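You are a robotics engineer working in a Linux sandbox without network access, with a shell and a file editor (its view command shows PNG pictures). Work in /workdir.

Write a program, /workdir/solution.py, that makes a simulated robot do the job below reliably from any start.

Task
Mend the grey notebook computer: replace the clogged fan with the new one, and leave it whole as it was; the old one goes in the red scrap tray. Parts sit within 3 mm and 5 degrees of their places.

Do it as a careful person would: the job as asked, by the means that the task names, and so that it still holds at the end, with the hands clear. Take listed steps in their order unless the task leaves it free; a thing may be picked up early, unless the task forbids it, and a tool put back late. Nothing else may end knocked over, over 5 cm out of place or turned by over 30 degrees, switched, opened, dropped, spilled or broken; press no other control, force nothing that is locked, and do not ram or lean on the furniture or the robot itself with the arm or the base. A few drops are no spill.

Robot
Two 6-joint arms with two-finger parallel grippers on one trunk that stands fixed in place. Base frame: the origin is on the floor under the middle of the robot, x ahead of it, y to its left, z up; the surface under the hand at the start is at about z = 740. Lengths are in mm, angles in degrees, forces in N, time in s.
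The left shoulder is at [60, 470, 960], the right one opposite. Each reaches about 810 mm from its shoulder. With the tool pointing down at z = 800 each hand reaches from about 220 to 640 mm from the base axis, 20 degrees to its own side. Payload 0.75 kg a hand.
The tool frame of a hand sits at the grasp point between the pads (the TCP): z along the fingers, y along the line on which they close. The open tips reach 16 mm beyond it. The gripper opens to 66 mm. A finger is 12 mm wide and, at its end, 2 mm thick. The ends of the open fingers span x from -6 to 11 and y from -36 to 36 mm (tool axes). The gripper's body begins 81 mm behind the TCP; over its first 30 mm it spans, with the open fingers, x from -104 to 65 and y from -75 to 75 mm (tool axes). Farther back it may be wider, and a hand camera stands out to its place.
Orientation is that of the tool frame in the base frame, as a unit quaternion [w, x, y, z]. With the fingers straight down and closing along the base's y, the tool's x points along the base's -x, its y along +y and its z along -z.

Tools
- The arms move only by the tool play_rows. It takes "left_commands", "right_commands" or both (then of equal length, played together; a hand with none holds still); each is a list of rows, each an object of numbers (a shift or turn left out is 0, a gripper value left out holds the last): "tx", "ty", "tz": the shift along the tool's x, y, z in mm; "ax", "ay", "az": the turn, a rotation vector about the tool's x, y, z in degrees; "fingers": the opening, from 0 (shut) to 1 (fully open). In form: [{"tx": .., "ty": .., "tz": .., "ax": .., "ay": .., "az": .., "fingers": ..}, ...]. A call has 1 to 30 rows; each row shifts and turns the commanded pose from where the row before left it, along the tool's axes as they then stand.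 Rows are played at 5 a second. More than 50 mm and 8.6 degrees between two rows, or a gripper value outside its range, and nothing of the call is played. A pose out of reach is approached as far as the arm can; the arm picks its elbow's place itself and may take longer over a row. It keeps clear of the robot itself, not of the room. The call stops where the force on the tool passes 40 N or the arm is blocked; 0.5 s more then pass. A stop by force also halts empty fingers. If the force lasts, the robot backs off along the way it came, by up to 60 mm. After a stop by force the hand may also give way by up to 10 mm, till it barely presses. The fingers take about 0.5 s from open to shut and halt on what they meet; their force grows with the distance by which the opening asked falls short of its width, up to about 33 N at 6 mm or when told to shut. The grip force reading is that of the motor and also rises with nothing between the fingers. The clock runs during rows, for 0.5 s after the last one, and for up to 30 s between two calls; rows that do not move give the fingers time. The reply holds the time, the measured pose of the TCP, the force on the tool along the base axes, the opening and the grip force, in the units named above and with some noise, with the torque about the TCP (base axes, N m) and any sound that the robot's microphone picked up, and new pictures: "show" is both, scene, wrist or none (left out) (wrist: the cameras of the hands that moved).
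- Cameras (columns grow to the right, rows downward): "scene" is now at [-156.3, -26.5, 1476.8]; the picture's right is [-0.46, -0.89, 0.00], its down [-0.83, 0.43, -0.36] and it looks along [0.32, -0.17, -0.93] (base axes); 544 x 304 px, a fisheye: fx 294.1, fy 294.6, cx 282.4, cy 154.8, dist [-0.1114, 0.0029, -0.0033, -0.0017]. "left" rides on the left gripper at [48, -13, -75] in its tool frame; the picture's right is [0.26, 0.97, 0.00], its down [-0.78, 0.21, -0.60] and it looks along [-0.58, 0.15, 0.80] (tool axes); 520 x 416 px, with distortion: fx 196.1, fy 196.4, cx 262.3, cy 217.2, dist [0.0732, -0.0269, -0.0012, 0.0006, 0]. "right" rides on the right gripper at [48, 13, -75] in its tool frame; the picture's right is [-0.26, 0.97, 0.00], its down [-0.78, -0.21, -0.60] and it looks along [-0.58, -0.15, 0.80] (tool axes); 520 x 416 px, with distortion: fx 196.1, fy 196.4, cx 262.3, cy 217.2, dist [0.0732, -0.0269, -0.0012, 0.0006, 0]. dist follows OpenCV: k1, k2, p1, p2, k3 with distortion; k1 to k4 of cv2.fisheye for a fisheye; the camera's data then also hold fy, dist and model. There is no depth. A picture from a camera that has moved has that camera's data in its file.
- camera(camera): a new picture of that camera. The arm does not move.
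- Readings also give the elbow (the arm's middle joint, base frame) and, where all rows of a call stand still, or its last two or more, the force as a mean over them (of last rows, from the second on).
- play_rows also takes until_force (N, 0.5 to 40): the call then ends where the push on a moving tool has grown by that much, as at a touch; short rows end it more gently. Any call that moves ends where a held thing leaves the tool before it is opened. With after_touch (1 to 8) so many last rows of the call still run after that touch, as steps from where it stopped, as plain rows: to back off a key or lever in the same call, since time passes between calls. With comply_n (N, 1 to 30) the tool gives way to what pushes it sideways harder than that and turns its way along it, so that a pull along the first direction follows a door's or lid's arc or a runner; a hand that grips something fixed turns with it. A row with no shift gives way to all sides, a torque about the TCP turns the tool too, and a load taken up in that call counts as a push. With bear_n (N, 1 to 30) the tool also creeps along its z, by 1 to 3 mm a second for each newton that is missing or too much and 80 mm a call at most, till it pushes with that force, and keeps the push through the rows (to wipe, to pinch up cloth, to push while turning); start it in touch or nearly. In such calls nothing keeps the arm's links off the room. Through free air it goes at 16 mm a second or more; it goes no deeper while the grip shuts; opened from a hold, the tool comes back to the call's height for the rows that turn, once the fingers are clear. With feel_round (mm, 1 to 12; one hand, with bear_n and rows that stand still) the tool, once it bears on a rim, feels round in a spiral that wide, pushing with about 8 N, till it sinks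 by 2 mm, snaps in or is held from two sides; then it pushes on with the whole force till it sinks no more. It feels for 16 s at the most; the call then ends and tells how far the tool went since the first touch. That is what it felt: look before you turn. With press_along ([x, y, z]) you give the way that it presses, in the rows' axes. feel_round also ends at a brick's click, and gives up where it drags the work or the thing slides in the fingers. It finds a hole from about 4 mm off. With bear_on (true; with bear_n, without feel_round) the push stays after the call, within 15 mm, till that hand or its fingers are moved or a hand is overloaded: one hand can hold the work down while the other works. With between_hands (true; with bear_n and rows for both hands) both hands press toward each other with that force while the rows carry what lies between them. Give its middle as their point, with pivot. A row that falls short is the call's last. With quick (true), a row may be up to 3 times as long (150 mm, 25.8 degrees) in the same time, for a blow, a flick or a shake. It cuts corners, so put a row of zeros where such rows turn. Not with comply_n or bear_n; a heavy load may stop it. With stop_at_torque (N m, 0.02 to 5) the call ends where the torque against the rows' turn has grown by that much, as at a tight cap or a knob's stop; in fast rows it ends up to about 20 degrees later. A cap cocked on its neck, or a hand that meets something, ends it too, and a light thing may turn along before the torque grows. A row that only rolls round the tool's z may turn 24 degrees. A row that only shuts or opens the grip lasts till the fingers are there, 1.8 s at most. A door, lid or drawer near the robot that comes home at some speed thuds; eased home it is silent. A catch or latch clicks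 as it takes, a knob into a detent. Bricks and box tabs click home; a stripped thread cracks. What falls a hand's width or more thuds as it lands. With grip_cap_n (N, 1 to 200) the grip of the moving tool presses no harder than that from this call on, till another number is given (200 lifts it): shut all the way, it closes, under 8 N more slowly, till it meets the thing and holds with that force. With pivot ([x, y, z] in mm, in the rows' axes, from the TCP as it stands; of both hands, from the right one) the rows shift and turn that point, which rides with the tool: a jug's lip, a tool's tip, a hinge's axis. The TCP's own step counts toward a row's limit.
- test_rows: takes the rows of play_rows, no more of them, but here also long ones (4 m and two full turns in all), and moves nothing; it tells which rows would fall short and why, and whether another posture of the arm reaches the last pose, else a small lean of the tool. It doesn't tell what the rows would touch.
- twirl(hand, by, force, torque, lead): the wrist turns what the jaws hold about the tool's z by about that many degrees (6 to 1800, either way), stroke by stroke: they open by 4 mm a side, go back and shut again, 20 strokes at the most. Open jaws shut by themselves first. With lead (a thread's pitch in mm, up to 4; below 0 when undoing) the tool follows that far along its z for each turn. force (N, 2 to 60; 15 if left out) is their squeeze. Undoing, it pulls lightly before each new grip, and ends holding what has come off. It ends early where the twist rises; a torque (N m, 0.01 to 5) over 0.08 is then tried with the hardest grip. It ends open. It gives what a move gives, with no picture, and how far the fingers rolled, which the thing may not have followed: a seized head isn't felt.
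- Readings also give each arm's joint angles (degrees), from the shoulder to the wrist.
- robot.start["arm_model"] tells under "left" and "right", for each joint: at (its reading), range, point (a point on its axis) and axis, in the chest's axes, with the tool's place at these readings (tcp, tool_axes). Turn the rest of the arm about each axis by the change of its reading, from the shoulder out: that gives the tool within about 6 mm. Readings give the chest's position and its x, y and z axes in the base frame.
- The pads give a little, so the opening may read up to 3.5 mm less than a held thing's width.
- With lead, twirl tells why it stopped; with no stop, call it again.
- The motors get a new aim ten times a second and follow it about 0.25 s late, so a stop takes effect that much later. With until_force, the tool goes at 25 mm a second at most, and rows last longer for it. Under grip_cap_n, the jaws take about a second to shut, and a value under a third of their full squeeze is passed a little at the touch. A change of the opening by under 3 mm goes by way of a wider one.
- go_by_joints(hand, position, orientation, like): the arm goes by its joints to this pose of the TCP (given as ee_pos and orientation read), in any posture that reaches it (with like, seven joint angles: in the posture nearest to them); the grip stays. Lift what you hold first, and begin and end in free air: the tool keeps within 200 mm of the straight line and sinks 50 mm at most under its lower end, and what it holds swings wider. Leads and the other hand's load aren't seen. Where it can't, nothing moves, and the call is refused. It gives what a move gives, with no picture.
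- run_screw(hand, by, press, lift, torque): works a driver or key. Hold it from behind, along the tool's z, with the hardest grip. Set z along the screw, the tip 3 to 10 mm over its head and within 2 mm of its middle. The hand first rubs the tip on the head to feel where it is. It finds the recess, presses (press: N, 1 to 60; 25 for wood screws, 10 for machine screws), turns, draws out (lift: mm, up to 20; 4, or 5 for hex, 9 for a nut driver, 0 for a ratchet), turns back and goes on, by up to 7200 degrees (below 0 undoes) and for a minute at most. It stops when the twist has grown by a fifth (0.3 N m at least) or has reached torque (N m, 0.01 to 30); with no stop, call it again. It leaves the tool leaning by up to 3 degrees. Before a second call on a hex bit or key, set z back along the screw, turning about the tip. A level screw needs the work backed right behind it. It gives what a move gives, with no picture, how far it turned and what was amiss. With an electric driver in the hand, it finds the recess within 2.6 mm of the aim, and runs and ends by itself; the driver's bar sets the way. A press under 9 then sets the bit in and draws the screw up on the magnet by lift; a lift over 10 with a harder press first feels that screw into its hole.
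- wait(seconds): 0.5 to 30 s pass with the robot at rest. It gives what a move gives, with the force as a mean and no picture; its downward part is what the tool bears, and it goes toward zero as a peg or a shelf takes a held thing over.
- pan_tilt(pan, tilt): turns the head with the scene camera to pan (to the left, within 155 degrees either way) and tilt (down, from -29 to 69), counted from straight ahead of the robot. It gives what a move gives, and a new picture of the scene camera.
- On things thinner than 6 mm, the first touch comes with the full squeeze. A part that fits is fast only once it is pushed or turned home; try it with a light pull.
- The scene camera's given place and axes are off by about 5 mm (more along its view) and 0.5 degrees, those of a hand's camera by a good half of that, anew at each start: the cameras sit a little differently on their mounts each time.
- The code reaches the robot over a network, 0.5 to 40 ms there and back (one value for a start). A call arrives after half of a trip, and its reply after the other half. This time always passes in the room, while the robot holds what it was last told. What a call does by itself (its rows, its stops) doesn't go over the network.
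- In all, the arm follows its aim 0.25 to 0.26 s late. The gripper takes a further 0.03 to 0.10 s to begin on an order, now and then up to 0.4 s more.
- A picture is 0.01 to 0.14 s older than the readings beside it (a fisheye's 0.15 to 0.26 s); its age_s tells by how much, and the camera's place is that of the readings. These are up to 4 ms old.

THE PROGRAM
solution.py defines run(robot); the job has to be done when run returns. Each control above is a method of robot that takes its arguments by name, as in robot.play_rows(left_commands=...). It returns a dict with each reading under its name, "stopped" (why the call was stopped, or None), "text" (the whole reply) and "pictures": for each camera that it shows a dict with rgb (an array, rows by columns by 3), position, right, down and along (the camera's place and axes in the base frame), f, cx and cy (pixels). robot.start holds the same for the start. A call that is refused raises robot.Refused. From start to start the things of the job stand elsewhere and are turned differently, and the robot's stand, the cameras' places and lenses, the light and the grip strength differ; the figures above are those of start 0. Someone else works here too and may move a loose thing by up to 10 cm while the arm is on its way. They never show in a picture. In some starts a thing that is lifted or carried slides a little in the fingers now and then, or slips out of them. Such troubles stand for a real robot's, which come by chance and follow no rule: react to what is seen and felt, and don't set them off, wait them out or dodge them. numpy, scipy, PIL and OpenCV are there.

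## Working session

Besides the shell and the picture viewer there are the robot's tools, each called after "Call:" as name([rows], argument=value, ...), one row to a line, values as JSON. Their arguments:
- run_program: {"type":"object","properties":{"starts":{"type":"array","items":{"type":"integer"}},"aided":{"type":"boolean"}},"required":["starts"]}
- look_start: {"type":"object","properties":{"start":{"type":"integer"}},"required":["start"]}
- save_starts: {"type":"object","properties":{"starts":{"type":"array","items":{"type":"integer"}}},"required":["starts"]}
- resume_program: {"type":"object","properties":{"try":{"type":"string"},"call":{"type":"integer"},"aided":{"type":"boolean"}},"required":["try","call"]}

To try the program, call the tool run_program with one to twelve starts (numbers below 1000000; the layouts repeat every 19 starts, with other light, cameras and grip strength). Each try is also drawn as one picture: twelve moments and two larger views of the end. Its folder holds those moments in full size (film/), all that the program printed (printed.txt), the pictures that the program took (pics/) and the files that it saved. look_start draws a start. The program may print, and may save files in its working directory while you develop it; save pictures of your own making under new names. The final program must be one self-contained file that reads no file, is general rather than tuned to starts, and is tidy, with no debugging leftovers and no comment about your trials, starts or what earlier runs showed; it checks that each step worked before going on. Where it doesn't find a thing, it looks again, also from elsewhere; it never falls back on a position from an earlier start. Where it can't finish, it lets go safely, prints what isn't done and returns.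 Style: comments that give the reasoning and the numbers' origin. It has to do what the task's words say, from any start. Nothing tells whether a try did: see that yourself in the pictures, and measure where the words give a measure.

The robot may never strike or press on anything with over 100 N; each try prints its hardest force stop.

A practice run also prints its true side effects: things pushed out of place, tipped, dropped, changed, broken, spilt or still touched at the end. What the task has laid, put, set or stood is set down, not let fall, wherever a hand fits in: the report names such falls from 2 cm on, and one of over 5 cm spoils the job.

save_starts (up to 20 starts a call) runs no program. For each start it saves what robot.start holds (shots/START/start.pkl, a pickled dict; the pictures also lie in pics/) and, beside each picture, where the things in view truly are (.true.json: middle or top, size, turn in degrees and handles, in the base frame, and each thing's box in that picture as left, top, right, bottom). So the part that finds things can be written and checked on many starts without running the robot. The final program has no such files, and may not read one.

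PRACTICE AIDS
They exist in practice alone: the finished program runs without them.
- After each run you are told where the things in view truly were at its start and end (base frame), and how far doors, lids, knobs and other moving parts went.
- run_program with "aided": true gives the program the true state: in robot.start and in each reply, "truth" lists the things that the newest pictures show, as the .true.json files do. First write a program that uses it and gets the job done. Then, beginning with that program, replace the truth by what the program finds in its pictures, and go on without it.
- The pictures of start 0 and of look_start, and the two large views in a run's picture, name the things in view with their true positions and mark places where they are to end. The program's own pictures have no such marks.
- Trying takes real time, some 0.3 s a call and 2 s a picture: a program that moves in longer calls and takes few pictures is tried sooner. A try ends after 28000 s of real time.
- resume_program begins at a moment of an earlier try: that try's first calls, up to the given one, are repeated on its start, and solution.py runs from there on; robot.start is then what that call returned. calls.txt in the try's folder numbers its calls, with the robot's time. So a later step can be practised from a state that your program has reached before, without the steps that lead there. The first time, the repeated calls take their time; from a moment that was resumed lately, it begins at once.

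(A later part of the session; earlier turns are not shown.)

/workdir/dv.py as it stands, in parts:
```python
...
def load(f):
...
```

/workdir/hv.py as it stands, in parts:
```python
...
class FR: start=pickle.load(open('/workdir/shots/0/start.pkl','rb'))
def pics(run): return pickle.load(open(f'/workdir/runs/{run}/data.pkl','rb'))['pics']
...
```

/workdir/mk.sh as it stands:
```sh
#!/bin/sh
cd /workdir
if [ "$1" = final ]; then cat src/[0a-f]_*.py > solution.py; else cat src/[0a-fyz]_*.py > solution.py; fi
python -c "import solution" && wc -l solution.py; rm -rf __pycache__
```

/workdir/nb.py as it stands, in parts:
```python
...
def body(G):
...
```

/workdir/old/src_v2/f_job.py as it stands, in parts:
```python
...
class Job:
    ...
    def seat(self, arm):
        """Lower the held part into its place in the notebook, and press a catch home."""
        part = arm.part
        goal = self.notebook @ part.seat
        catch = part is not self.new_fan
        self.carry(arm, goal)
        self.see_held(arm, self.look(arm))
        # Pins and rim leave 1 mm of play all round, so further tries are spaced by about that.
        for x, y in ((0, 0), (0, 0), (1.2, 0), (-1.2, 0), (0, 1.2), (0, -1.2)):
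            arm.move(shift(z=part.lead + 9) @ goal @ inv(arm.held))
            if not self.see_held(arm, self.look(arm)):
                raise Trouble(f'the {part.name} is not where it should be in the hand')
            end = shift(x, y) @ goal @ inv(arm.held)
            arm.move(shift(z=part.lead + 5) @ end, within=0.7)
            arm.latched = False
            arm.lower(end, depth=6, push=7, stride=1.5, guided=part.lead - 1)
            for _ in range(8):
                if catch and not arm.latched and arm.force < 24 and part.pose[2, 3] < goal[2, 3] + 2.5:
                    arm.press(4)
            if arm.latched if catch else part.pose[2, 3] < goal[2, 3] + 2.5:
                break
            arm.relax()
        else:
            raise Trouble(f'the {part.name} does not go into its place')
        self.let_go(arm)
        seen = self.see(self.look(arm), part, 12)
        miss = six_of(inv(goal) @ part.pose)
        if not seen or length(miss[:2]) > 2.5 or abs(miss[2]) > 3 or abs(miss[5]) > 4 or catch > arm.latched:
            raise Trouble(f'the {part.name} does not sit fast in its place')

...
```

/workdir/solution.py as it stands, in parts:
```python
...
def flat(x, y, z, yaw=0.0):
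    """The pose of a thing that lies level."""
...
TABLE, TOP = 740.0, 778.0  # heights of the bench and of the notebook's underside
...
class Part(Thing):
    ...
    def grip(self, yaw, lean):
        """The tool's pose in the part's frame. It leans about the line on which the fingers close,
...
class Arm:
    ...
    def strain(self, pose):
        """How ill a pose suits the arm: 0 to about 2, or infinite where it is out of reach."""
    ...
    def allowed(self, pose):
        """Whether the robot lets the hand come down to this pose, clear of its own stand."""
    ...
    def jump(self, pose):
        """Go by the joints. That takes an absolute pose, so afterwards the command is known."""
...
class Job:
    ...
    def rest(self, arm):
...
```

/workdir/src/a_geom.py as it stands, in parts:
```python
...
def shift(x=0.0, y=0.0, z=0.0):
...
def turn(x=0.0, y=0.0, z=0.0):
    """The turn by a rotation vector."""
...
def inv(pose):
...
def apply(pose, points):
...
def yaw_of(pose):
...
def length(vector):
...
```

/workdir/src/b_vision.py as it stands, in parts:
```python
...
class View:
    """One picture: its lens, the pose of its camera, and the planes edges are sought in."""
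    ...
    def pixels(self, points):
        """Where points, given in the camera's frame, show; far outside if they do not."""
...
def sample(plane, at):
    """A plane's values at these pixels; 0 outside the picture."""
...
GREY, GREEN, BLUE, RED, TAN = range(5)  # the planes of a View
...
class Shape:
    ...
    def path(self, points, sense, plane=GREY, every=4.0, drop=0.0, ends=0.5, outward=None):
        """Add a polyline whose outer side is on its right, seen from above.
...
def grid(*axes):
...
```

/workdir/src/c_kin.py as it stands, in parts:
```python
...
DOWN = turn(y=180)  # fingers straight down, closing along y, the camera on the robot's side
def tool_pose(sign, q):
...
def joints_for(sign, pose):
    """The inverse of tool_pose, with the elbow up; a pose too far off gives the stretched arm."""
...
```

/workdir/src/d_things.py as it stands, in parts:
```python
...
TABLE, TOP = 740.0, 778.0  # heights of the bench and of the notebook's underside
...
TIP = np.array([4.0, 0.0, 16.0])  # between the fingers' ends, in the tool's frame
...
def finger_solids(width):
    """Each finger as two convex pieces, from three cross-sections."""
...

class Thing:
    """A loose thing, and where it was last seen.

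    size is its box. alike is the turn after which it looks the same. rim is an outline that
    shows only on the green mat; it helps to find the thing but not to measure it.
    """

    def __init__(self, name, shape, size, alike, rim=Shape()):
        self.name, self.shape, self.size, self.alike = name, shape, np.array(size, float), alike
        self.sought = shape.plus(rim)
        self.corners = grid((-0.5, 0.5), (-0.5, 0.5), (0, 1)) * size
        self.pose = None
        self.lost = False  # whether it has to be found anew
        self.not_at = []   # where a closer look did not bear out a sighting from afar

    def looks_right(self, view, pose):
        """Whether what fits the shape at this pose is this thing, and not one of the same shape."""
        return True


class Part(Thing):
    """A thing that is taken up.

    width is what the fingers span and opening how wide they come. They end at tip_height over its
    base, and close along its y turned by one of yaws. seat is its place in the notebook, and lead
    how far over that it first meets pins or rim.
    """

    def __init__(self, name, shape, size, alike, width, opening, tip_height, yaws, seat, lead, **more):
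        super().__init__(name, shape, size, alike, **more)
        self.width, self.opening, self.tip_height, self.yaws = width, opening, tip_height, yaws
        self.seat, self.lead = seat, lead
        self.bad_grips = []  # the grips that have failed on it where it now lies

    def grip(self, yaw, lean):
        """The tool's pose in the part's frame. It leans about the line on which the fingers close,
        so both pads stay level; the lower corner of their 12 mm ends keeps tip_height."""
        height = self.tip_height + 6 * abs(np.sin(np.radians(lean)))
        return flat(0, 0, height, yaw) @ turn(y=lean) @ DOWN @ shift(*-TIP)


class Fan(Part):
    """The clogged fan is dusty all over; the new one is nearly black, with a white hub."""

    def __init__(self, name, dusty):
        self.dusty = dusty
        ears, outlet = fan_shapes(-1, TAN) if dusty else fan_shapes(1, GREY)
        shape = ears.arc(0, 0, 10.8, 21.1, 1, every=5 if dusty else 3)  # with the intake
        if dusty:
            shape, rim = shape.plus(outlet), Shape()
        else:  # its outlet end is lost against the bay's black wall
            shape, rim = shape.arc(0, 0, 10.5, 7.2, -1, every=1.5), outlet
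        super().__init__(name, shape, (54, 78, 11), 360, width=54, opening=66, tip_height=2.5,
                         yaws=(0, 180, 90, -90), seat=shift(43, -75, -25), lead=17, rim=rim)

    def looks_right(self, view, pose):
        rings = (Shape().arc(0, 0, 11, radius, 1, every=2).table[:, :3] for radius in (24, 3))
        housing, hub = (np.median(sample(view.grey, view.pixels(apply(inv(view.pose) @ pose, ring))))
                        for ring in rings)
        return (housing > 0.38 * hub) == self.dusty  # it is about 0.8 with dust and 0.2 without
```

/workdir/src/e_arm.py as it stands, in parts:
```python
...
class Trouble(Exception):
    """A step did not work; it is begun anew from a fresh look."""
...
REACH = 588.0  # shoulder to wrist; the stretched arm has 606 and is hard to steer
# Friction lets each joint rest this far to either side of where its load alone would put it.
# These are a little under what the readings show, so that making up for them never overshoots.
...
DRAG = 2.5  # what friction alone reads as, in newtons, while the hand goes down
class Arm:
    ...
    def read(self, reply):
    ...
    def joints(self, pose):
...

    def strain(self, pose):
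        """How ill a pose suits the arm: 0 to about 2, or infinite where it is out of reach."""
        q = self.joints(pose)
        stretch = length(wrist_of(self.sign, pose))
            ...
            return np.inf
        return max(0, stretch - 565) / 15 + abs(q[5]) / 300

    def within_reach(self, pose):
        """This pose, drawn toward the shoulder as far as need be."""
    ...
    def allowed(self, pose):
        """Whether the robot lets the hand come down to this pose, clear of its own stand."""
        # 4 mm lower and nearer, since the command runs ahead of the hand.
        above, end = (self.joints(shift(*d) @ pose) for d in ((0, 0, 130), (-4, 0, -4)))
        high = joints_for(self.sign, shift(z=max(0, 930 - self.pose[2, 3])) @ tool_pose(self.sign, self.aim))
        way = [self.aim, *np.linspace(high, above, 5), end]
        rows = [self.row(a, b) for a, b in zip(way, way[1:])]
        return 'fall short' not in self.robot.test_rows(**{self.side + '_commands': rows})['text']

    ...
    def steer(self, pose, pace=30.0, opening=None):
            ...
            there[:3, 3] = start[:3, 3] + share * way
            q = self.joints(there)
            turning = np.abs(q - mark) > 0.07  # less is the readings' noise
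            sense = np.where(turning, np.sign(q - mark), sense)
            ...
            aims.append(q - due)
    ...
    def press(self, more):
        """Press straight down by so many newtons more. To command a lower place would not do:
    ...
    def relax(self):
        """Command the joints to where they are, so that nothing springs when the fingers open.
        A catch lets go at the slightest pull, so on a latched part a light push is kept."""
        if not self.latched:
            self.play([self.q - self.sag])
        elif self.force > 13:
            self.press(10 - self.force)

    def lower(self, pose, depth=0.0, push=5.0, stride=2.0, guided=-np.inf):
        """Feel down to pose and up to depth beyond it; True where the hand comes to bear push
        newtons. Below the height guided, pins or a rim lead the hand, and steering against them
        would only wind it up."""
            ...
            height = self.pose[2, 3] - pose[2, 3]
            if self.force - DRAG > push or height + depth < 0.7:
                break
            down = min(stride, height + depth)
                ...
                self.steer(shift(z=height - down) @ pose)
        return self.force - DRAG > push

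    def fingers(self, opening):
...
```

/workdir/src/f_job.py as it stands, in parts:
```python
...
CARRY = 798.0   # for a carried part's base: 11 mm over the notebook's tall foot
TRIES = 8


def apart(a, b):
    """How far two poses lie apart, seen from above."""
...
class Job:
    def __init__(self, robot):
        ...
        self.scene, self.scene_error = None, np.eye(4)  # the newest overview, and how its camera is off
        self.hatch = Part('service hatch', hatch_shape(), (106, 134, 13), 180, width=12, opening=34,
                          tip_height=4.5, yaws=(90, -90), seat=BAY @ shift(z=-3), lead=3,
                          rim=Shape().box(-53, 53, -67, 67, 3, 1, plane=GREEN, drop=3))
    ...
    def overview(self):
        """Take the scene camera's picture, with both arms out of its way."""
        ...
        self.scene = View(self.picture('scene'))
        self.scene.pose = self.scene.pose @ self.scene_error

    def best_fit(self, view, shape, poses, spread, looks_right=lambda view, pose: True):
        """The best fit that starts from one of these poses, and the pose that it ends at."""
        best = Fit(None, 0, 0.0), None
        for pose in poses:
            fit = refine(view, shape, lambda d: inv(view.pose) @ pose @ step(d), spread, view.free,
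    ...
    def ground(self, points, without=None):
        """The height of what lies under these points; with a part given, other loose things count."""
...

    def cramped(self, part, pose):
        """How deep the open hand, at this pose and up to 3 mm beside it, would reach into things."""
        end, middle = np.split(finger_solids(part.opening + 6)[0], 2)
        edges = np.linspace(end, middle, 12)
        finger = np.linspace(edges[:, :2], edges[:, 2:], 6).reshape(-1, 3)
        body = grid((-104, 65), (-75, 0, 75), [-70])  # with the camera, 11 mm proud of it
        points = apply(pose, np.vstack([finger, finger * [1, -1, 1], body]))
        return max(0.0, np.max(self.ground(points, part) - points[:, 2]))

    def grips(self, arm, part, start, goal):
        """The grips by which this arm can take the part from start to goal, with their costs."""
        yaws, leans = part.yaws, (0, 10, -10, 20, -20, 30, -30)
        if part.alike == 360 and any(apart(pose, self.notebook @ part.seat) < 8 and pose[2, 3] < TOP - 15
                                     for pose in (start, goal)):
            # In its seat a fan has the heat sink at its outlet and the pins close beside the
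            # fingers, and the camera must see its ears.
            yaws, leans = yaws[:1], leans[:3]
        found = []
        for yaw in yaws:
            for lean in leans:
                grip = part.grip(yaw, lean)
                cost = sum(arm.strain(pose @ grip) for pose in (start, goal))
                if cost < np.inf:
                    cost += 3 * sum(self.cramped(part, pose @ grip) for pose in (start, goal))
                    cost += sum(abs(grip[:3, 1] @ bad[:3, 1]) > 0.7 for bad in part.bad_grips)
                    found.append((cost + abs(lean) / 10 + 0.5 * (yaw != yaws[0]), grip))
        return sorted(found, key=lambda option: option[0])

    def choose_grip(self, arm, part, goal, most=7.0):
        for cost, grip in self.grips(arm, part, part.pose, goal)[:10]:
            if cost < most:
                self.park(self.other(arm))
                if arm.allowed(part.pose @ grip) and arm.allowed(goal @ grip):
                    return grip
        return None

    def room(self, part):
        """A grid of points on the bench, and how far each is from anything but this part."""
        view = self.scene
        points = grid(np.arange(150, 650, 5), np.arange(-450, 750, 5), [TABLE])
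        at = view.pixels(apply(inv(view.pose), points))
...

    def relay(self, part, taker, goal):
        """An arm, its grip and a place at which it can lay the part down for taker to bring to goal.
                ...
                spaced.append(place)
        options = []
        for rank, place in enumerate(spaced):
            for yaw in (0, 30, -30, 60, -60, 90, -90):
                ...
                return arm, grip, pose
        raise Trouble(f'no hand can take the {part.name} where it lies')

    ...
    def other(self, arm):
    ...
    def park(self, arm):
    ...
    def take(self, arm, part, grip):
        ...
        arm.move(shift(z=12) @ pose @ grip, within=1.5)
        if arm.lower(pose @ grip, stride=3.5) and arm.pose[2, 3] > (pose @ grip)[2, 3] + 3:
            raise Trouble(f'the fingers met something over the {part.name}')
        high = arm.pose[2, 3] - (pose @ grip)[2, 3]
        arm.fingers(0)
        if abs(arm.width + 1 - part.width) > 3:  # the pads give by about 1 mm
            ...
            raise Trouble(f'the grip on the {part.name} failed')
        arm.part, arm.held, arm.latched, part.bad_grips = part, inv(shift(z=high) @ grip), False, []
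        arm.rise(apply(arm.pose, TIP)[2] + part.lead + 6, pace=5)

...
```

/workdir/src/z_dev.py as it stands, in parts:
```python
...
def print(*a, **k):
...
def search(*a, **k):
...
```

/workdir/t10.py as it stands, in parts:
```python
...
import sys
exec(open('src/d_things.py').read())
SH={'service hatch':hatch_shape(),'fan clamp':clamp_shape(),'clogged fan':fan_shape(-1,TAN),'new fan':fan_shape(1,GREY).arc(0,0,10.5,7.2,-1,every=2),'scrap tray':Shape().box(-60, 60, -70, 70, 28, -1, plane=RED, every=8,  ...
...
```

```bash
cd /workdir; cat > t14.py <<'E'
import glob,pickle,re,numpy as np,os
np.set_printoptions(precision=1,suppress=True,linewidth=200)
rows=[]
for d in sorted(glob.glob('runs/01[4-9]_*')):
    f=d+'/log.txt' if os.path.exists(d+'/log.txt') else d+'/printed.txt'
    log=open(f).read(); D=pickle.load(open(d+'/data.pkl','rb')); M={m['n']:m for m in D['moves']}
    for seg in log.split('SEAT ')[1:]:
        seg=seg.split('TAKE')[0]; name=seg.split('\n')[0]
        s=re.search(r'HEARD (\d+) snap',seg)
        if not s: continue
        n0=int(s.group(1)); p=re.search(r'HEARD (\d+) pop',seg); n1=int(re.search(r'(\d+) +\d+s +fingers left 3',seg).group(1))
        ms=[M[n] for n in range(n0-1,n1) if n in M]
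        rows.append((name[:5],bool(p),d[5:],int(p.group(1))-n0 if p else None,' '.join('%.0f'%m['f'] for m in ms),ms[-1]['w'][:2],np.round(ms[-1]['w'][3:],2).tolist(),'dz',' '.join('%.1f'%(m['pose'][2,3]-ms[1]['pose'][2,3]) for m in ms)))
for r in sorted(rows,key=lambda r:r[:3]):
    if r[0]=='fan c' or r[1]: print(*r)
print(sum(r[0]=='servi' for r in rows))
E
python t14.py
```

```text
fan c False 014_start1 None 4 10 -2 [-1.1  2.7] [0.21, 0.09, 0.02] dz 1.0 0.0 0.1
fan c False 014_start11 None 4 5 10 -1 [ 3.5 -3.9] [0.14, 0.06, 0.02] dz 0.8 0.0 -0.0 0.1
fan c False 014_start12 None 4 6 7 12 -5 [-5.1  5.4] [0.01, -0.15, 0.04] dz 0.9 0.0 -0.1 -0.1 0.1
fan c False 014_start13 None 4 4 9 18 -4 [-0.5 -1.7] [-0.24, -0.12, -0.01] dz 1.1 0.0 -0.1 -0.2 -0.1
fan c False 014_start15 None 3 3 5 8 14 -2 [ 2.  -2.5] [-0.06, 0.08, -0.01] dz 0.6 0.0 0.0 0.0 -0.1 -0.0
fan c False 014_start16 None 2 2 9 12 -1 [ 3.3 -4.8] [-0.17, 0.12, -0.11] dz 1.6 0.0 -0.1 -0.1 -0.1
fan c False 014_start3 None 3 6 12 -3 [-0.2  0.1] [-0.01, -0.05, 0.02] dz 0.9 0.0 -0.1 0.0
fan c False 014_start4 None 4 2 8 13 -5 [-1.1  0.1] [0.01, -0.11, 0.02] dz 1.7 0.0 -0.2 -0.3 -0.1
fan c False 014_start5 None 3 4 13 3 [ 2.6 -3.6] [0.17, 0.02, 0.02] dz 1.7 0.0 -0.1 -0.1
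fan c False 014_start8 None 3 5 8 9 19 1 [ 5.4 -7.1] [0.06, 0.11, 0.0] dz 1.0 0.0 0.0 0.0 0.0 0.2
fan c False 014_start9 None 3 4 7 14 -0 [-1.  -1.2] [-0.08, 0.04, -0.04] dz 1.2 0.0 -0.8 -0.8 -0.8
fan c False 015_start10 None 4 8 10 [-2.7  3.1] [0.2, 0.05, 0.03] dz 1.2 0.0 -0.1
fan c False 015_start11 None 3 3 10 [-2.2  3.1] [0.25, 0.15, 0.01] dz 1.5 0.0 -0.1
fan c False 015_start12 None 4 3 8 14 13 [ 3.1 -3.6] [0.41, 0.3, 0.04] dz 0.7 0.0 -0.4 -0.5 -0.5
fan c False 015_start14 None 5 11 [-5.4  8.3] [0.22, 0.14, 0.01] dz 1.0 0.0
fan c False 015_start15 None 3 4 12 [0.2 0.6] [-0.04, 0.13, -0.04] dz 0.8 0.0 -0.1
fan c False 015_start17 None 9 11 [-7.8  9.2] [0.09, -0.13, 0.01] dz 0.1 0.0
fan c False 015_start18 None 3 4 7 16 5 [-9.2  6.2] [0.11, -0.11, 0.02] dz 0.9 0.0 -0.1 -0.3 -0.2
fan c False 015_start19 None 3 7 17 6 [-3.6  5.8] [0.01, -0.12, 0.0] dz 0.8 0.0 -0.1 -0.0
fan c False 015_start21 None 6 9 10 [-1.5  1.1] [-0.04, -0.18, 0.01] dz 1.1 0.0 -0.1
fan c False 015_start4 None 3 5 11 [-3.1  3.3] [0.37, 0.15, 0.03] dz 0.9 0.0 -0.1
fan c False 015_start7 None 3 8 11 [-4.4  7. ] [0.15, 0.07, 0.02] dz 1.1 0.0 -0.1
fan c False 015_start8 None 3 3 7 10 14 12 [ 0.8 -2.6] [0.04, 0.05, 0.02] dz 1.5 0.0 -0.0 -0.1 -0.1 -0.1
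fan c False 016_start20 None 3 9 14 9 [-4.3  5.9] [0.14, 0.06, 0.03] dz 1.1 0.0 0.0 0.0
fan c False 016_start22 None 4 7 11 [-0.7  1.4] [0.27, 0.17, 0.02] dz 0.9 0.0 -0.1
fan c False 016_start23 None 4 9 10 [-6.7  8.8] [0.15, 0.01, 0.02] dz 1.4 0.0 -0.1
fan c False 016_start24 None 6 5 11 [-1.7  2.5] [0.34, 0.15, 0.0] dz 0.1 0.0 -0.9
fan c False 016_start26 None 4 8 15 5 [-2.3  3.4] [0.02, -0.02, -0.03] dz 0.6 0.0 -0.0 -0.0
fan c False 016_start27 None 2 2 6 9 11 [-7.5 11.5] [-0.01, 0.06, -0.01] dz 1.5 0.0 -0.1 -0.1 -0.1
fan c False 016_start28 None 5 10 [1.  0.8] [0.27, 0.28, -0.01] dz 0.9 0.0
fan c False 016_start29 None 4 6 12 [-0.4 -1.3] [0.31, 0.16, -0.01] dz 0.9 0.0 -0.1
fan c False 016_start30 None 3 10 [-5.7  5. ] [0.07, 0.15, 0.02] dz 1.1 0.0
fan c False 016_start31 None 4 9 12 [-3.5  2.7] [0.04, 0.01, 0.01] dz 0.8 0.0 -0.1
fan c False 016_start32 None 5 6 11 [-4.5  4.3] [0.28, 0.03, -0.01] dz 0.5 0.0 -0.6
fan c True 014_start11 2 2 6 10 2 [-1.7  0.1] [-0.09, -0.04, 0.01] dz 1.1 0.0 -0.2 -0.0
fan c True 014_start11 2 3 7 11 0 [-6.4  2.9] [-0.09, -0.12, 0.07] dz 0.7 0.0 -0.1 1.6
fan c True 014_start13 3 2 5 8 14 -0 [-4.   3.6] [-0.13, -0.09, -0.03] dz 1.2 0.0 -0.1 -0.1 0.0
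fan c True 014_start16 3 4 8 9 19 1 [-3.4  3.1] [-0.1, -0.13, -0.01] dz 1.0 0.0 -0.1 -0.1 0.7
fan c True 014_start8 1 3 10 -0 [-5.8  7.5] [-0.1, -0.1, 0.02] dz 1.2 0.0 1.0
fan c True 014_start8 1 15 14 2 [-0.9 -0.3] [-0.17, -0.07, 0.03] dz -0.0 0.0 -0.0
fan c True 014_start9 1 12 19 2 [-3.6  4.6] [-0.05, -0.13, -0.02] dz 0.1 0.0 0.2
fan c True 016_start27 3 3 5 7 16 10 [ 1.7 -3.2] [0.03, 0.1, -0.02] dz 0.3 0.0 -0.3 -0.4 -0.4
fan c True 016_start30 3 2 5 8 17 14 [-5.1  5.5] [0.07, 0.04, -0.07] dz 1.0 0.0 -0.0 -0.2 -0.2
servi True 014_start1 -250 3 6 6 18 -6 [-6.   7.5] [-0.21, -0.22, 0.01] dz 0.9 0.0 -0.0 -0.1 0.1
servi True 014_start11 -331 16 18 2 [ 0.  -0.7] [0.22, 0.19, -0.03] dz 0.9 0.0 0.2
servi True 014_start12 -341 4 2 7 16 5 [ 5.8 -8.7] [0.21, 0.19, 0.02] dz 1.1 0.0 -0.3 -0.4 -0.4
servi True 014_start13 -357 4 7 12 -4 [0.1 1.1] [0.0, 0.09, 0.0] dz 1.0 0.0 -0.0 0.1
servi True 014_start15 -407 3 3 6 9 14 -2 [-2.2  2.1] [-0.01, -0.33, 0.05] dz 0.5 0.0 -0.1 -0.1 -0.2 -0.1
servi True 014_start16 -299 4 3 10 2 [ 0.7 -1.1] [-0.03, 0.02, -0.01] dz 0.9 0.0 -0.2 -0.2
servi True 014_start3 -246 4 3 6 16 5 [ 1.5 -2.6] [-0.11, 0.13, 0.01] dz 2.5 0.0 -0.2 -0.3 -0.2
servi True 014_start4 -320 2 6 13 4 [-2.2  3.9] [0.05, -0.07, -0.04] dz 2.2 0.0 -0.4 -0.3
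servi True 014_start5 -284 7 9 9 14 -7 [-1.6 -0.2] [-0.42, -0.07, 0.06] dz 0.8 0.0 -0.0 -0.1 0.1
servi True 014_start8 4 4 5 8 8 16 -1 [ 2.2 -1.2] [0.05, -0.02, 0.0] dz 0.5 0.0 -0.1 -0.1 -0.1 -0.0
servi True 014_start8 5 2 1 3 5 7 13 -3 [-3.7  5. ] [-0.23, -0.09, 0.02] dz 1.4 0.0 0.0 0.0 0.0 -0.1 1.4
servi True 014_start8 -414 3 5 8 15 -1 [-1.8 -0.2] [0.02, 0.08, 0.03] dz 0.6 0.0 -0.1 -0.1 -0.1
servi True 014_start9 -286 7 12 2 [-0.1 -0.4] [0.01, -0.07, -0.04] dz 1.2 0.0 -0.0
36
```

```bash
cd /workdir; python t10.py 1.3 0 016_start25 18 19; grep "test:" runs/016_start25/log.txt | head -40 | cut -c40-140 | awk '{print $1,$2,$(NF-5),$(NF-2)}' | tr '\n' ';'; python - <<'E'
import cv2,numpy as np,glob
a=cv2.imread('/workdir/pics/v.png'); f=sorted(glob.glob('/workdir/runs/016_start25/pics/*scene.png'))[-1]; b=cv2.imread(f); print(f)
w=a.shape[1]*2//3; a=a[:,:w]; b=cv2.resize(b,(w,int(b.shape[0]*w/b.shape[1])),interpolation=cv2.INTER_CUBIC)
cv2.imwrite('/workdir/pics/v.png',np.vstack([a,b]))
E
```

```text
ow 6 by and;ow 6 by and;ow 6 by and;ow 6 by and;ow 6 by and;ow 6 by and;ow 6 by and;ow 6 by and;ow 6 by and;ow 6 by and;ow 6 by and;ow 6 by and;ow 6 by and;ow 6 by and;ow 6 by and;ow 6 by and;ow 6 by and;ow 6 by and;ow 6 by and;ow 6 by and;ow 6 by and;ow 6 by and;ow 6 by and;ow 6 by and;ow 6 by and;ow 6 by and;ow 6 by and;ow 6 by and;ow 6 by and;ow 6 by and;ow 6 by and;ow 6 by and;ow 6 by and;ow 6 by and;ow 6 by and;ow 6 by and;ow 6 by and;ow 6 by and;ow 6 by and;ow 6 by and;/workdir/runs/016_start25/pics/886_scene.pngTraceback (most recent call last):
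  File "/workdir/t10.py", line 4, in <module>
    SH={'service hatch':hatch_shape(),'fan clamp':clamp_shape(),'clogged fan':fan_shape(-1,TAN),'new fan':fan_shape(1,GREY).arc(0,0,10.5,7.2,-1,every=2),'scrap tray':Shape().box(-60, 60, -70, 70, 28, -1, plane=RED, every=8, drop=28)}
                                                                              ^^^^^^^^^
NameError: name 'fan_shape' is not defined. Did you mean: 'fan_shapes'?
```

View /workdir/pics/v.png

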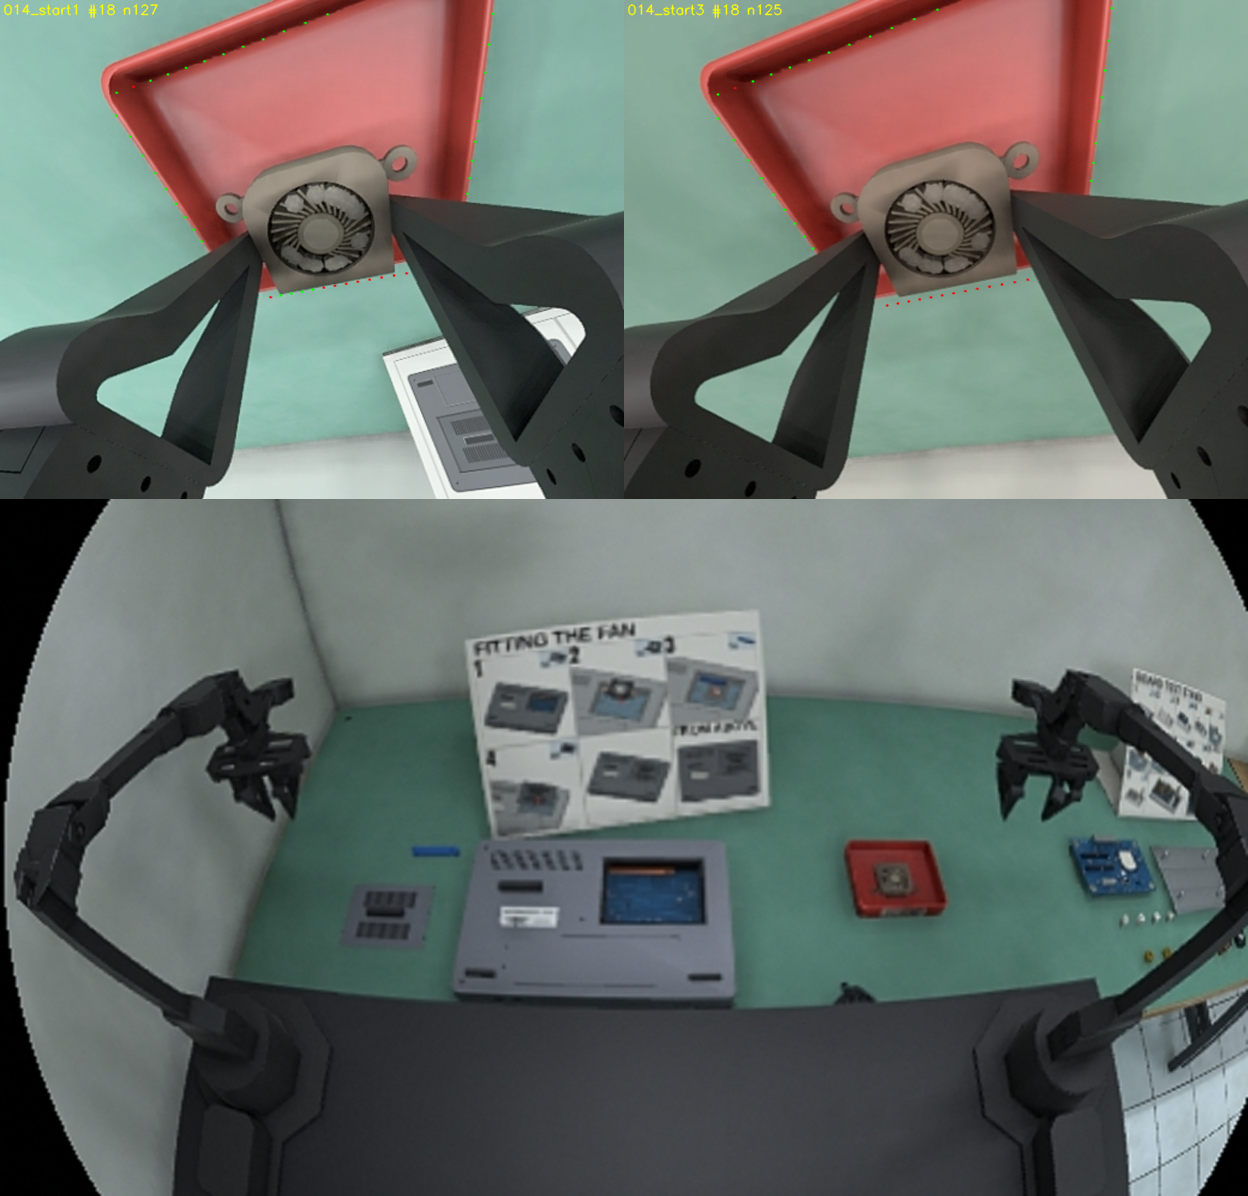

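```bash
cd /workdir; sed -i "s/'clogged fan':fan_shape(-1,TAN),'new fan':fan_shape(1,GREY).arc(0,0,10.5,7.2,-1,every=2)/'clogged fan':Fan('',True).shape,'new fan':Fan('',False).shape/" t10.py; cat src/[a-f]_*.py > solution.py; cat >> solution.py <<'E'


def run(robot):
    job = Job(robot); arm = job.right; part = job.new_fan
    arm.jump(job.rest(arm))
    out = open('log.txt', 'w')
    for y in (-258, -120):
        for yaw in (0, 45, 90, 135, 180, -135, -90, -45):
            line = []
            for lean in (-45, -30, -15, 0, 15, 30, 45):
                ok = lambda x: arm.allowed(flat(x, y, TABLE) @ part.grip(yaw, lean))
                if arm.strain(flat(230, y, TABLE) @ part.grip(yaw, lean)) == np.inf: line.append('  - '); continue
                lo, hi = 120, 312
                while hi - lo > 6:
                    mid = (lo + hi) / 2
                    lo, hi = (lo, mid) if ok(mid) else (mid, hi)
                line.append('%4d' % hi)
            print(y, '%4d' % yaw, ' '.join(line), file=out)
E
```

```text
(no output)
```

Call:
run_program(starts=[25], aided=true)

```text
start 25: the program ran to its end; ended at 14 s after 401 calls; force stops 0; side effects: none; picture: runs/017_start25/film.png
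truly, at the start (base frame, mm): new fan middle [257.0, -189.0, 745.0], turned 36.0 degrees; service hatch middle [375.0, 0.0, 782.0], turned -90.0 degrees; red scrap tray top [410.0, -350.0, 744.0], turned -90.0 degrees; grey notebook computer middle [340.0, 75.0, 764.0], turned -90.0 degrees; red scrap tray middle [410.0, -350.0, 754.0], turned -90.0 degrees; leaflet middle [613.0, 46.0, 873.0], turned -80.0 degrees
truly, at the end (base frame, mm): new fan middle [257.0, -189.0, 745.0], turned 36.0 degrees; service hatch middle [375.0, 0.0, 782.0], turned -90.0 degrees; red scrap tray top [410.0, -350.0, 744.0], turned -90.0 degrees; grey notebook computer middle [340.0, 75.0, 764.0], turned -90.0 degrees; red scrap tray middle [410.0, -350.0, 754.0], turned -90.0 degrees; leaflet middle [613.0, 46.0, 873.0], turned -80.0 degrees; blue test mainboard middle [430.0, -830.0, 765.0], turned -90.0 degrees
```

```bash
cd /workdir; ./mk.sh; cat runs/017_start25/log.txt; python t10.py 1.2 0 016_start25 18 19 20
```

```text
1344 solution.py
-258    0   -    -   270  240  192  192  186
-258   45   -    -    -   246  234  216  210
-258   90   -    -    -   258  258  258  258
-258  135  210  222  234  252  300  312  312
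-258  180  186  186  198  216  312   -    - 
-258 -135   -    -    -    -    -    -    - 
-258  -90   -   258  258  258   -    -    - 
-258  -45  300  282  264  246  228  216  210
-120    0  312  288  270  240  192  192  192
-120   45   -    -   264  246  234  216  210
-120   90   -    -   258  258  258  258  258
-120  135  216  222  234  252  300  312  312
-120  180  186  186  198  216  312  312  312
-120 -135   -    -    -   252  294   -    - 
-120  -90  258  258  258  258  258   -    - 
-120  -45  300  282  264  246  234  216  210
```

```bash
cd /workdir; cat > t15.py <<'E'
from hv import *
import glob
for s in (6,2):
    f=sorted(glob.glob(f'shots/{s}/pics/*scene*.true.json'))[0]
    for t in json.load(open(f)) if isinstance(json.load(open(f)),list) else json.load(open(f))['things']:
        if 'leaf' in t['name']: print(t)
ims=[]
for run in ('016_start25','015_start21'):
    f=sorted(glob.glob(f'runs/{run}/pics/*scene.png'))[-1]; L=json.load(open(f[:-4]+'.json')); L['rgb']=cv2.imread(f)[:,:,::-1].copy(); L.setdefault('f',L.get('fx'))
    v=View(L); nb=pics(run)[-1]['nb']
    xs=np.arange(450,-250,-1.5); ys=np.arange(650,-550,-1.5)
    at=v.pixels(apply(inv(v.pose)@nb,grid(xs,ys,[-38]))).reshape(len(xs),len(ys),2).astype(np.float32)
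    im=cv2.remap(L['rgb'],at[...,0],at[...,1],cv2.INTER_CUBIC)
    for x in range(-200,450,100): r=int((450-x)/1.5); im[r,::4]=(255,255,0); cv2.putText(im,str(x),(0,r),0,.4,(255,255,0))
    for y in range(-500,650,100): c=int((650-y)/1.5); im[::4,c]=(255,255,0); cv2.putText(im,str(y),(c,12),0,.4,(255,255,0))
    ims.append(im)
cv2.imwrite('pics/v.png',np.hstack(ims)[:,:,::-1])
E
python t15.py; for r in runs/01[56]_*; do grep -h "LAY left" $r/log.txt | head -2 | awk '{printf "%s ", $0}' | sed 's/.*hatch \[\([^]]*\)\].*clamp \[\([^]]*\)\].*/\1 \2/' | awk '{printf "h(%d,%d) c(%d,%d) ",$1,$2,$7,$8}'; grep -h survey $r/log.txt | sed 's/.*survey \[//' | awk '{printf "nb(%d,%d)\n",$1,$2}'; done | sort -u | head -30 | column -c 200
```

```text
{'name': 'leaflet', 'centre': [613.0, 46.0, 873.0], 'size': [420.0, 193.0, 265.0], 'yaw': -80.0, 'tilt': 0, 'foot_top_z': [740.0, 1005.0], 'box': [190, -38, 344, 54]}
{'name': 'leaflet', 'centre': [653.0, 164.0, 873.0], 'size': [420.0, 193.0, 265.0], 'yaw': -79.0, 'tilt': 0, 'foot_top_z': [740.0, 1005.0], 'box': [240, 124, 364, 214]}bash: column: command not found
```

View /workdir/pics/v.png

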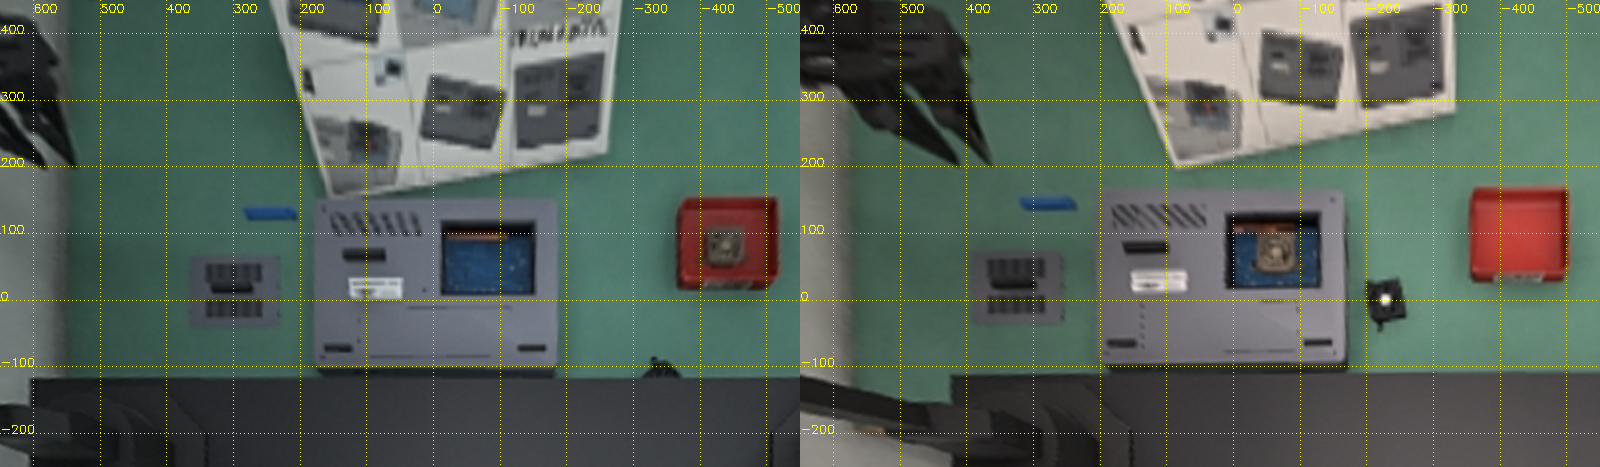

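```bash
cd /workdir; cp -r src old/src_v3; python - <<'E'
def sub(s,a,b):
    assert s.count(a)==1,(s.count(a),a)
    return s.replace(a,b)
# ---------------- things
s=open('src/d_things.py').read()
s=sub(s,'''class Thing:
''','''# The open hand's outline in the tool's frame: finger ends, the rails they run on, motor and camera.
HAND_OUTLINE = np.vstack([grid((-2, 10), (-36, 36), [16]), grid((-14, 18), (-75, 75), (-81, -111)),
                          grid([-29], (-30, 30), (-81, -111)), grid([63], (-25, 25), (-70, -111))])


class Thing:
''')
a=s.index("    width is what the fingers span"); b=s.index("class Fan(Part)")
s=s[:a]+'''    width is what the fingers span and opening how wide they come. They end at tip_height over its
    base, at one of holds: an x, a y and the yaw of the hand. seat is its place in the notebook,
    and lead how far over that it first meets pins or rim.
    """

    def __init__(self, name, shape, size, alike, width, opening, tip_height, holds, seat, lead, **more):
        super().__init__(name, shape, size, alike, **more)
        self.width, self.opening, self.tip_height, self.holds = width, opening, tip_height, holds
        self.seat, self.lead = seat, lead
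        self.bad_grips = []  # the grips that have failed on it where it now lies

    def grip(self, x, y, yaw, lean):
        """The tool's pose in the part's frame. It leans about the line on which the fingers close,
        so both pads stay level; the lower corner of their 12 mm ends keeps tip_height."""
        height = self.tip_height + 6 * abs(np.sin(np.radians(lean)))
        return flat(x, y, height, yaw) @ turn(y=lean) @ DOWN @ shift(*-TIP)


'''+s[b:]
s=sub(s,'''        super().__init__(name, shape, (54, 78, 11), 360, width=54, opening=66, tip_height=2.5,
                         yaws=(0, 180, 90, -90), seat=shift(43, -75, -25), lead=17, rim=rim)
''','''        # Across the middle, or as far beside it as the sides run straight and the ears allow.
        holds = [*grid((0, 15), [0], (0, 180)), *grid([0], (0, 8, -8), (90, -90))]
        super().__init__(name, shape, (54, 78, 11), 360, width=54, opening=66, tip_height=2.5,
                         holds=holds, seat=shift(43, -75, -25), lead=17, rim=rim)
''')
open('src/d_things.py','w').write(s)

# ---------------- arm
s=open('src/e_arm.py').read()
s=sub(s,'''# Friction lets each joint''','''STAND = 182.0  # test_rows lets no part of the hand come nearer than x = 179 to the robot's stand
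# Friction lets each joint''')
s=sub(s,'''    def strain(self, pose):''','''    def overhang(self, pose):
        """By how much the hand, as the robot reckons it, would be too near the stand at this pose."""
        return max(0, STAND - apply(tool_pose(self.sign, self.joints(pose)), HAND_OUTLINE)[:, 0].min())

    def strain(self, pose):''')
s=sub(s,'''        return max(0, stretch - 565) / 15 + abs(q[5]) / 300
''','''        return np.inf if self.overhang(pose) else max(0, stretch - 565) / 15 + abs(q[5]) / 300
''')
s=sub(s,'''        """Whether the robot lets the hand come down to this pose, clear of its own stand."""
        # 4 mm lower and nearer, since the command runs ahead of the hand.
        above, end = (self.joints(shift(*d) @ pose) for d in ((0, 0, 130), (-4, 0, -4)))
        high = joints_for(self.sign, shift(z=max(0, 930 - self.pose[2, 3])) @ tool_pose(self.sign, self.aim))
        way = [self.aim, *np.linspace(high, above, 5), end]
''','''        """Whether the robot lets the hand come down to this pose, clear of its own body."""
        above = self.joints(self.within_reach(shift(40, 0, 130) @ pose))
        high = joints_for(self.sign, shift(z=max(0, 930 - self.pose[2, 3])) @ tool_pose(self.sign, self.aim))
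        way = [self.aim, *np.linspace(high, above, 5), self.joints(pose)]
''')
s=sub(s,'''            q = self.joints(there)
            turning''','''            q = self.joints(shift(x=self.overhang(there)) @ there)
            turning''')
s=sub(s,'''        """Feel down to pose and up to depth beyond it; True where the hand comes to bear push
        newtons. Below''','''        """Feel down to pose and up to depth beyond it, until the hand bears push newtons or a
        catch takes. Below''')
s=sub(s,"            if self.force - DRAG > push or height + depth < 0.7:\n","            if self.force - DRAG > push or self.latched or height + depth < 0.7:\n")
s=sub(s,"        return self.force - DRAG > push\n","")
s=sub(s,'''        A catch lets go at the slightest pull, so on a latched part a light push is kept."""''','''        A catch lets go as soon as a gripping hand eases off, so on it a light push is kept."""''')
s=sub(s,"        elif self.force > 13:\n            self.press(10 - self.force)\n","        elif self.force > 15:\n            self.press(12 - self.force)\n")
open('src/e_arm.py','w').write(s)

# ---------------- job
s=open('src/f_job.py').read()
s=sub(s,"TRIES = 8\n","TRIES = 8\nBENCH = grid(np.arange(150, 850, 5), np.arange(-550, 850, 5), [TABLE]).reshape(140, -1, 3)  # a map's cells\n")
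s=sub(s,'''        self.hatch = Part(''','''        self.mat = None  # which cells of BENCH it shows bare
        across = (0, 0, 90), (0, 0, -90)
        self.hatch = Part(''')
s=s.replace("yaws=(90, -90)","holds=across")
s=sub(s,'''        self.scene.pose = self.scene.pose @ self.scene_error
''','''        self.scene.pose = self.scene.pose @ self.scene_error
        at = self.scene.pixels(apply(inv(self.scene.pose), BENCH))
        green = sample(self.scene.planes[GREEN], at) / (sample(self.scene.level, at) + 1)
        # The green mat is most of the bench. The robot's stand hides it up to about x = 250.
        self.mat = (green > np.percentile(green, 75) / 2) | (BENCH[..., 0] < 255)
''')
a=s.index("    def cramped(self"); b=s.index("    def relay(self")
s=s[:a]+'''    def cramped(self, part, pose):
        """How deep the open hand, at this pose and up to 3 mm beside it, would reach into things."""
        end, middle = np.split(finger_solids(part.opening + 6)[0], 2)
        edges = np.linspace(end, middle, 12)
        finger = np.linspace(edges[:, :2], edges[:, 2:], 6).reshape(-1, 3)
        points = apply(pose, np.vstack([finger, finger * [1, -1, 1], HAND_BODY]))
        return max(0.0, np.max(self.ground(points, part) - points[:, 2]))

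    def clutter(self):
        """A map of how far each cell lies within something that is none of the job's things, such
        as the leaflet or the wall. One overview does not tell their heights."""
        known = self.ground(BENCH) > TABLE
        for thing in self.things:
            known |= np.linalg.norm(BENCH - thing.pose[:3, 3], axis=-1) < length(thing.size) / 2
        # From the head, the notebook's 38 mm of height hide about as much of the mat behind it.
        return 5 * distance_transform_edt(~self.mat & (5 * distance_transform_edt(~known) > 45))

    def grips(self, arm, part, start, goal, awkward=False):
        """The grips by which this arm can take the part from start to goal, with their costs.
        Awkward ones are off its middle, lean far or come skew, so that it turns as they shut."""
        holds, leans, skews = part.holds, (0, 10, -10, 20, -20, 30, -30, 40, -40), (0, 12, -12)
        if not awkward:
            holds, leans, skews = [hold for hold in holds if not any(hold[:2])], leans[:7], skews[:1]
        if part.alike == 360 and any(apart(pose, self.notebook @ part.seat) < 8 and pose[2, 3] < TOP - 15
                                     for pose in (start, goal)):
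            # In its seat a fan has the heat sink at its outlet and the pins close beside the
            # fingers, and the camera must see its ears.
            holds, leans, skews = holds[:1], leans[:3], skews[:1]
        clutter = self.clutter()
        found = []
        for (x, y, yaw), lean, skew in product(holds, leans, skews):
            grip = part.grip(x, y, yaw + skew, lean)
            cost = (abs(lean) + abs(skew) + np.hypot(x, y)) / 10 + 0.5 * (yaw != holds[0][2])
            cost += sum(abs(grip[:3, 1] @ bad[:3, 1]) > 0.7 for bad in part.bad_grips)
            for pose in (start @ grip, goal @ grip):
                cost += arm.strain(pose)
                if cost == np.inf:
                    break
                cells = (apply(pose, HAND_BODY) - BENCH[0, 0])[:, 1::-1] / 5
                cost += 3 * self.cramped(part, pose) + sample(clutter, cells).max() / 10
            else:
                found.append((cost, grip))
        return sorted(found, key=lambda option: option[0])

    def choose_grip(self, arm, part, goal, awkward=False):
        """The best grip that the robot allows, or None. A cost of 7 is a hand that leans 30
        degrees at the end of its reach, or whose fingers may just touch something."""
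        for cost, grip in self.grips(arm, part, part.pose, goal, awkward)[:10]:
            if cost < (30 if awkward else 7):
                self.park(self.other(arm))
                if arm.allowed(part.pose @ grip) and arm.allowed(goal @ grip):
                    return grip
        return None

    def room(self, part):
        """A map of how far each cell of the bench is from anything but this part."""
        free = self.mat | (np.linalg.norm(BENCH - part.pose[:3, 3], axis=-1) < length(part.size) / 2 + 10)
        return 5 * distance_transform_edt(free & (self.ground(BENCH, part) == TABLE))

    def parking(self, part):
        """Where to lay a part that goes back later: beyond the notebook's left end, the clamp
        alongside it and the hatch farther out. At x = 350 the hand still stands upright so near
        its shoulder, and keeps well clear of the back of the bench."""
        y, yaw = (345, 0) if part is self.hatch else (225, 90)
        wish = [350, apply(self.notebook, [0, y, 0])[1], TABLE]
        footprint = np.abs(apply(turn(z=yaw), part.size)[:2]) // 10 * 2 + 1
        room = cv2.erode(self.room(part), np.ones(footprint.astype(int), np.uint8))
        cost = np.linalg.norm(BENCH - wish, axis=-1) + 10 * np.maximum(0, 30 - room)
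        return flat(*BENCH.reshape(-1, 3)[np.argmin(cost + 1e4 * (BENCH[..., 0] < 350))], yaw)

    def places(self, part):
        """Where a part can lie for a moment: on the bench, or on the battery beside the bay."""
        self.overview()
        # The open fingers reach 51 mm from the middle at the height of the notebook's edge.
        return [*BENCH[(self.room(part) > max(58, length(part.size) / 2)) & (BENCH[..., 0] >= 265)],
                *apply(self.notebook, grid([-60], np.arange(-125, 0, 5), [0]))]

'''+s[b:]
a=s.index("        options = []\n"); b=s.index("        raise Trouble(f'no hand can take")
s=s[:a]+'''        for awkward in (False, True):
            options = []
            for (rank, place), yaw in product(enumerate(spaced), (0, 30, -30, 60, -60, 90, -90)):
                pose = flat(*place, yaw_of(self.notebook) + yaw)
                onward = self.grips(taker, part, pose, goal)
                for arm in self.arms:
                    there = self.grips(arm, part, part.pose, pose, awkward) if onward else []
                    if there:
                        cost = there[0][0] + onward[0][0] + rank / 4 + abs(yaw) / 90
                        options.append((cost, arm, pose, onward[0][1]))
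            for _, arm, pose, onward in sorted(options, key=lambda option: option[0])[:8]:
                grip = self.choose_grip(arm, part, pose, awkward) if taker.allowed(pose @ onward) else None
                if grip is not None:
                    return arm, grip, pose
'''+s[b:]
s=sub(s,'''        if arm.lower(pose @ grip, stride=3.5) and arm.pose[2, 3] > (pose @ grip)[2, 3] + 3:
            raise Trouble(f'the fingers met something over the {part.name}')
        high = arm.pose[2, 3] - (pose @ grip)[2, 3]
''','''        arm.latched = False
        arm.lower(pose @ grip, stride=3.5)
        high = arm.pose[2, 3] - (pose @ grip)[2, 3]
        if high > 3:
            raise Trouble(f'the fingers met something over the {part.name}')
''')
s=sub(s,'''        arm.part, arm.held, arm.latched, part.bad_grips = part, inv(shift(z=high) @ grip), False, []
''','''        skew = (yaw_of(grip) + 45) % 90 - 45  # the pads have turned the part square to them
        arm.part, arm.held, part.bad_grips = part, inv(flat(0, 0, high, -skew) @ grip), []
''')
open('src/f_job.py','w').write(s)
s=open('src/d_things.py').read()
s=sub(s,'''# The open hand's outline in the tool's frame: finger ends, the rails they run on, motor and camera.
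''','''# The underside of the hand's body, in the tool's frame; the camera stands 11 mm proud of it.
HAND_BODY = np.vstack([grid((-104, -20, 65), (-75, 0, 75), [-81]), grid([65], (-25, 25), [-70])])
# The open hand as test_rows takes it: the fingers' ends, the rails they run on, motor and camera.
''')
open('src/d_things.py','w').write(s)
s=open('src/a_geom.py').read()
s="from itertools import product\n\n"+s
open('src/a_geom.py','w').write(s)
E
./mk.sh; cat > t16.py <<'E'
from hv import *
j=Job(FR); arm=j.right; part=j.new_fan
for l in open('runs/017_start25/log.txt').read().split('\n')[8:16]:
    w=l.split(); yaw=int(w[1]); o=[]
    for lean,m in zip((-45,-30,-15,0,15,30,45),w[2:]):
        x=4+179-apply(flat(0,0,TABLE)@part.grip(0,0,yaw,lean),HAND_OUTLINE)[:,0].min()
        o.append('%3.0f/%-3s'%(x,m))
    print('%4d'%yaw,*o)
E
python t16.py
```

```text
1380 solution.py
   0 315/312 298/288 273/270 242/240 218/192 191/192 187/192
  45 307/-   290/-   269/264 246/246 228/234 212/216 211/210
  90 258/-   258/-   258/258 258/258 258/258 258/258 258/258
 135 211/216 213/222 231/234 249/252 272/300 292/312 309/312
 180 187/186 188/186 190/198 216/216 248/312 275/312 296/312
-135 211/-   213/-   231/-   249/252 272/294 292/-   309/-  
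 -90 258/258 258/258 258/258 258/258 258/258 258/-   258/-  
 -45 307/300 290/282 269/264 246/246 228/234 212/216 211/210
```

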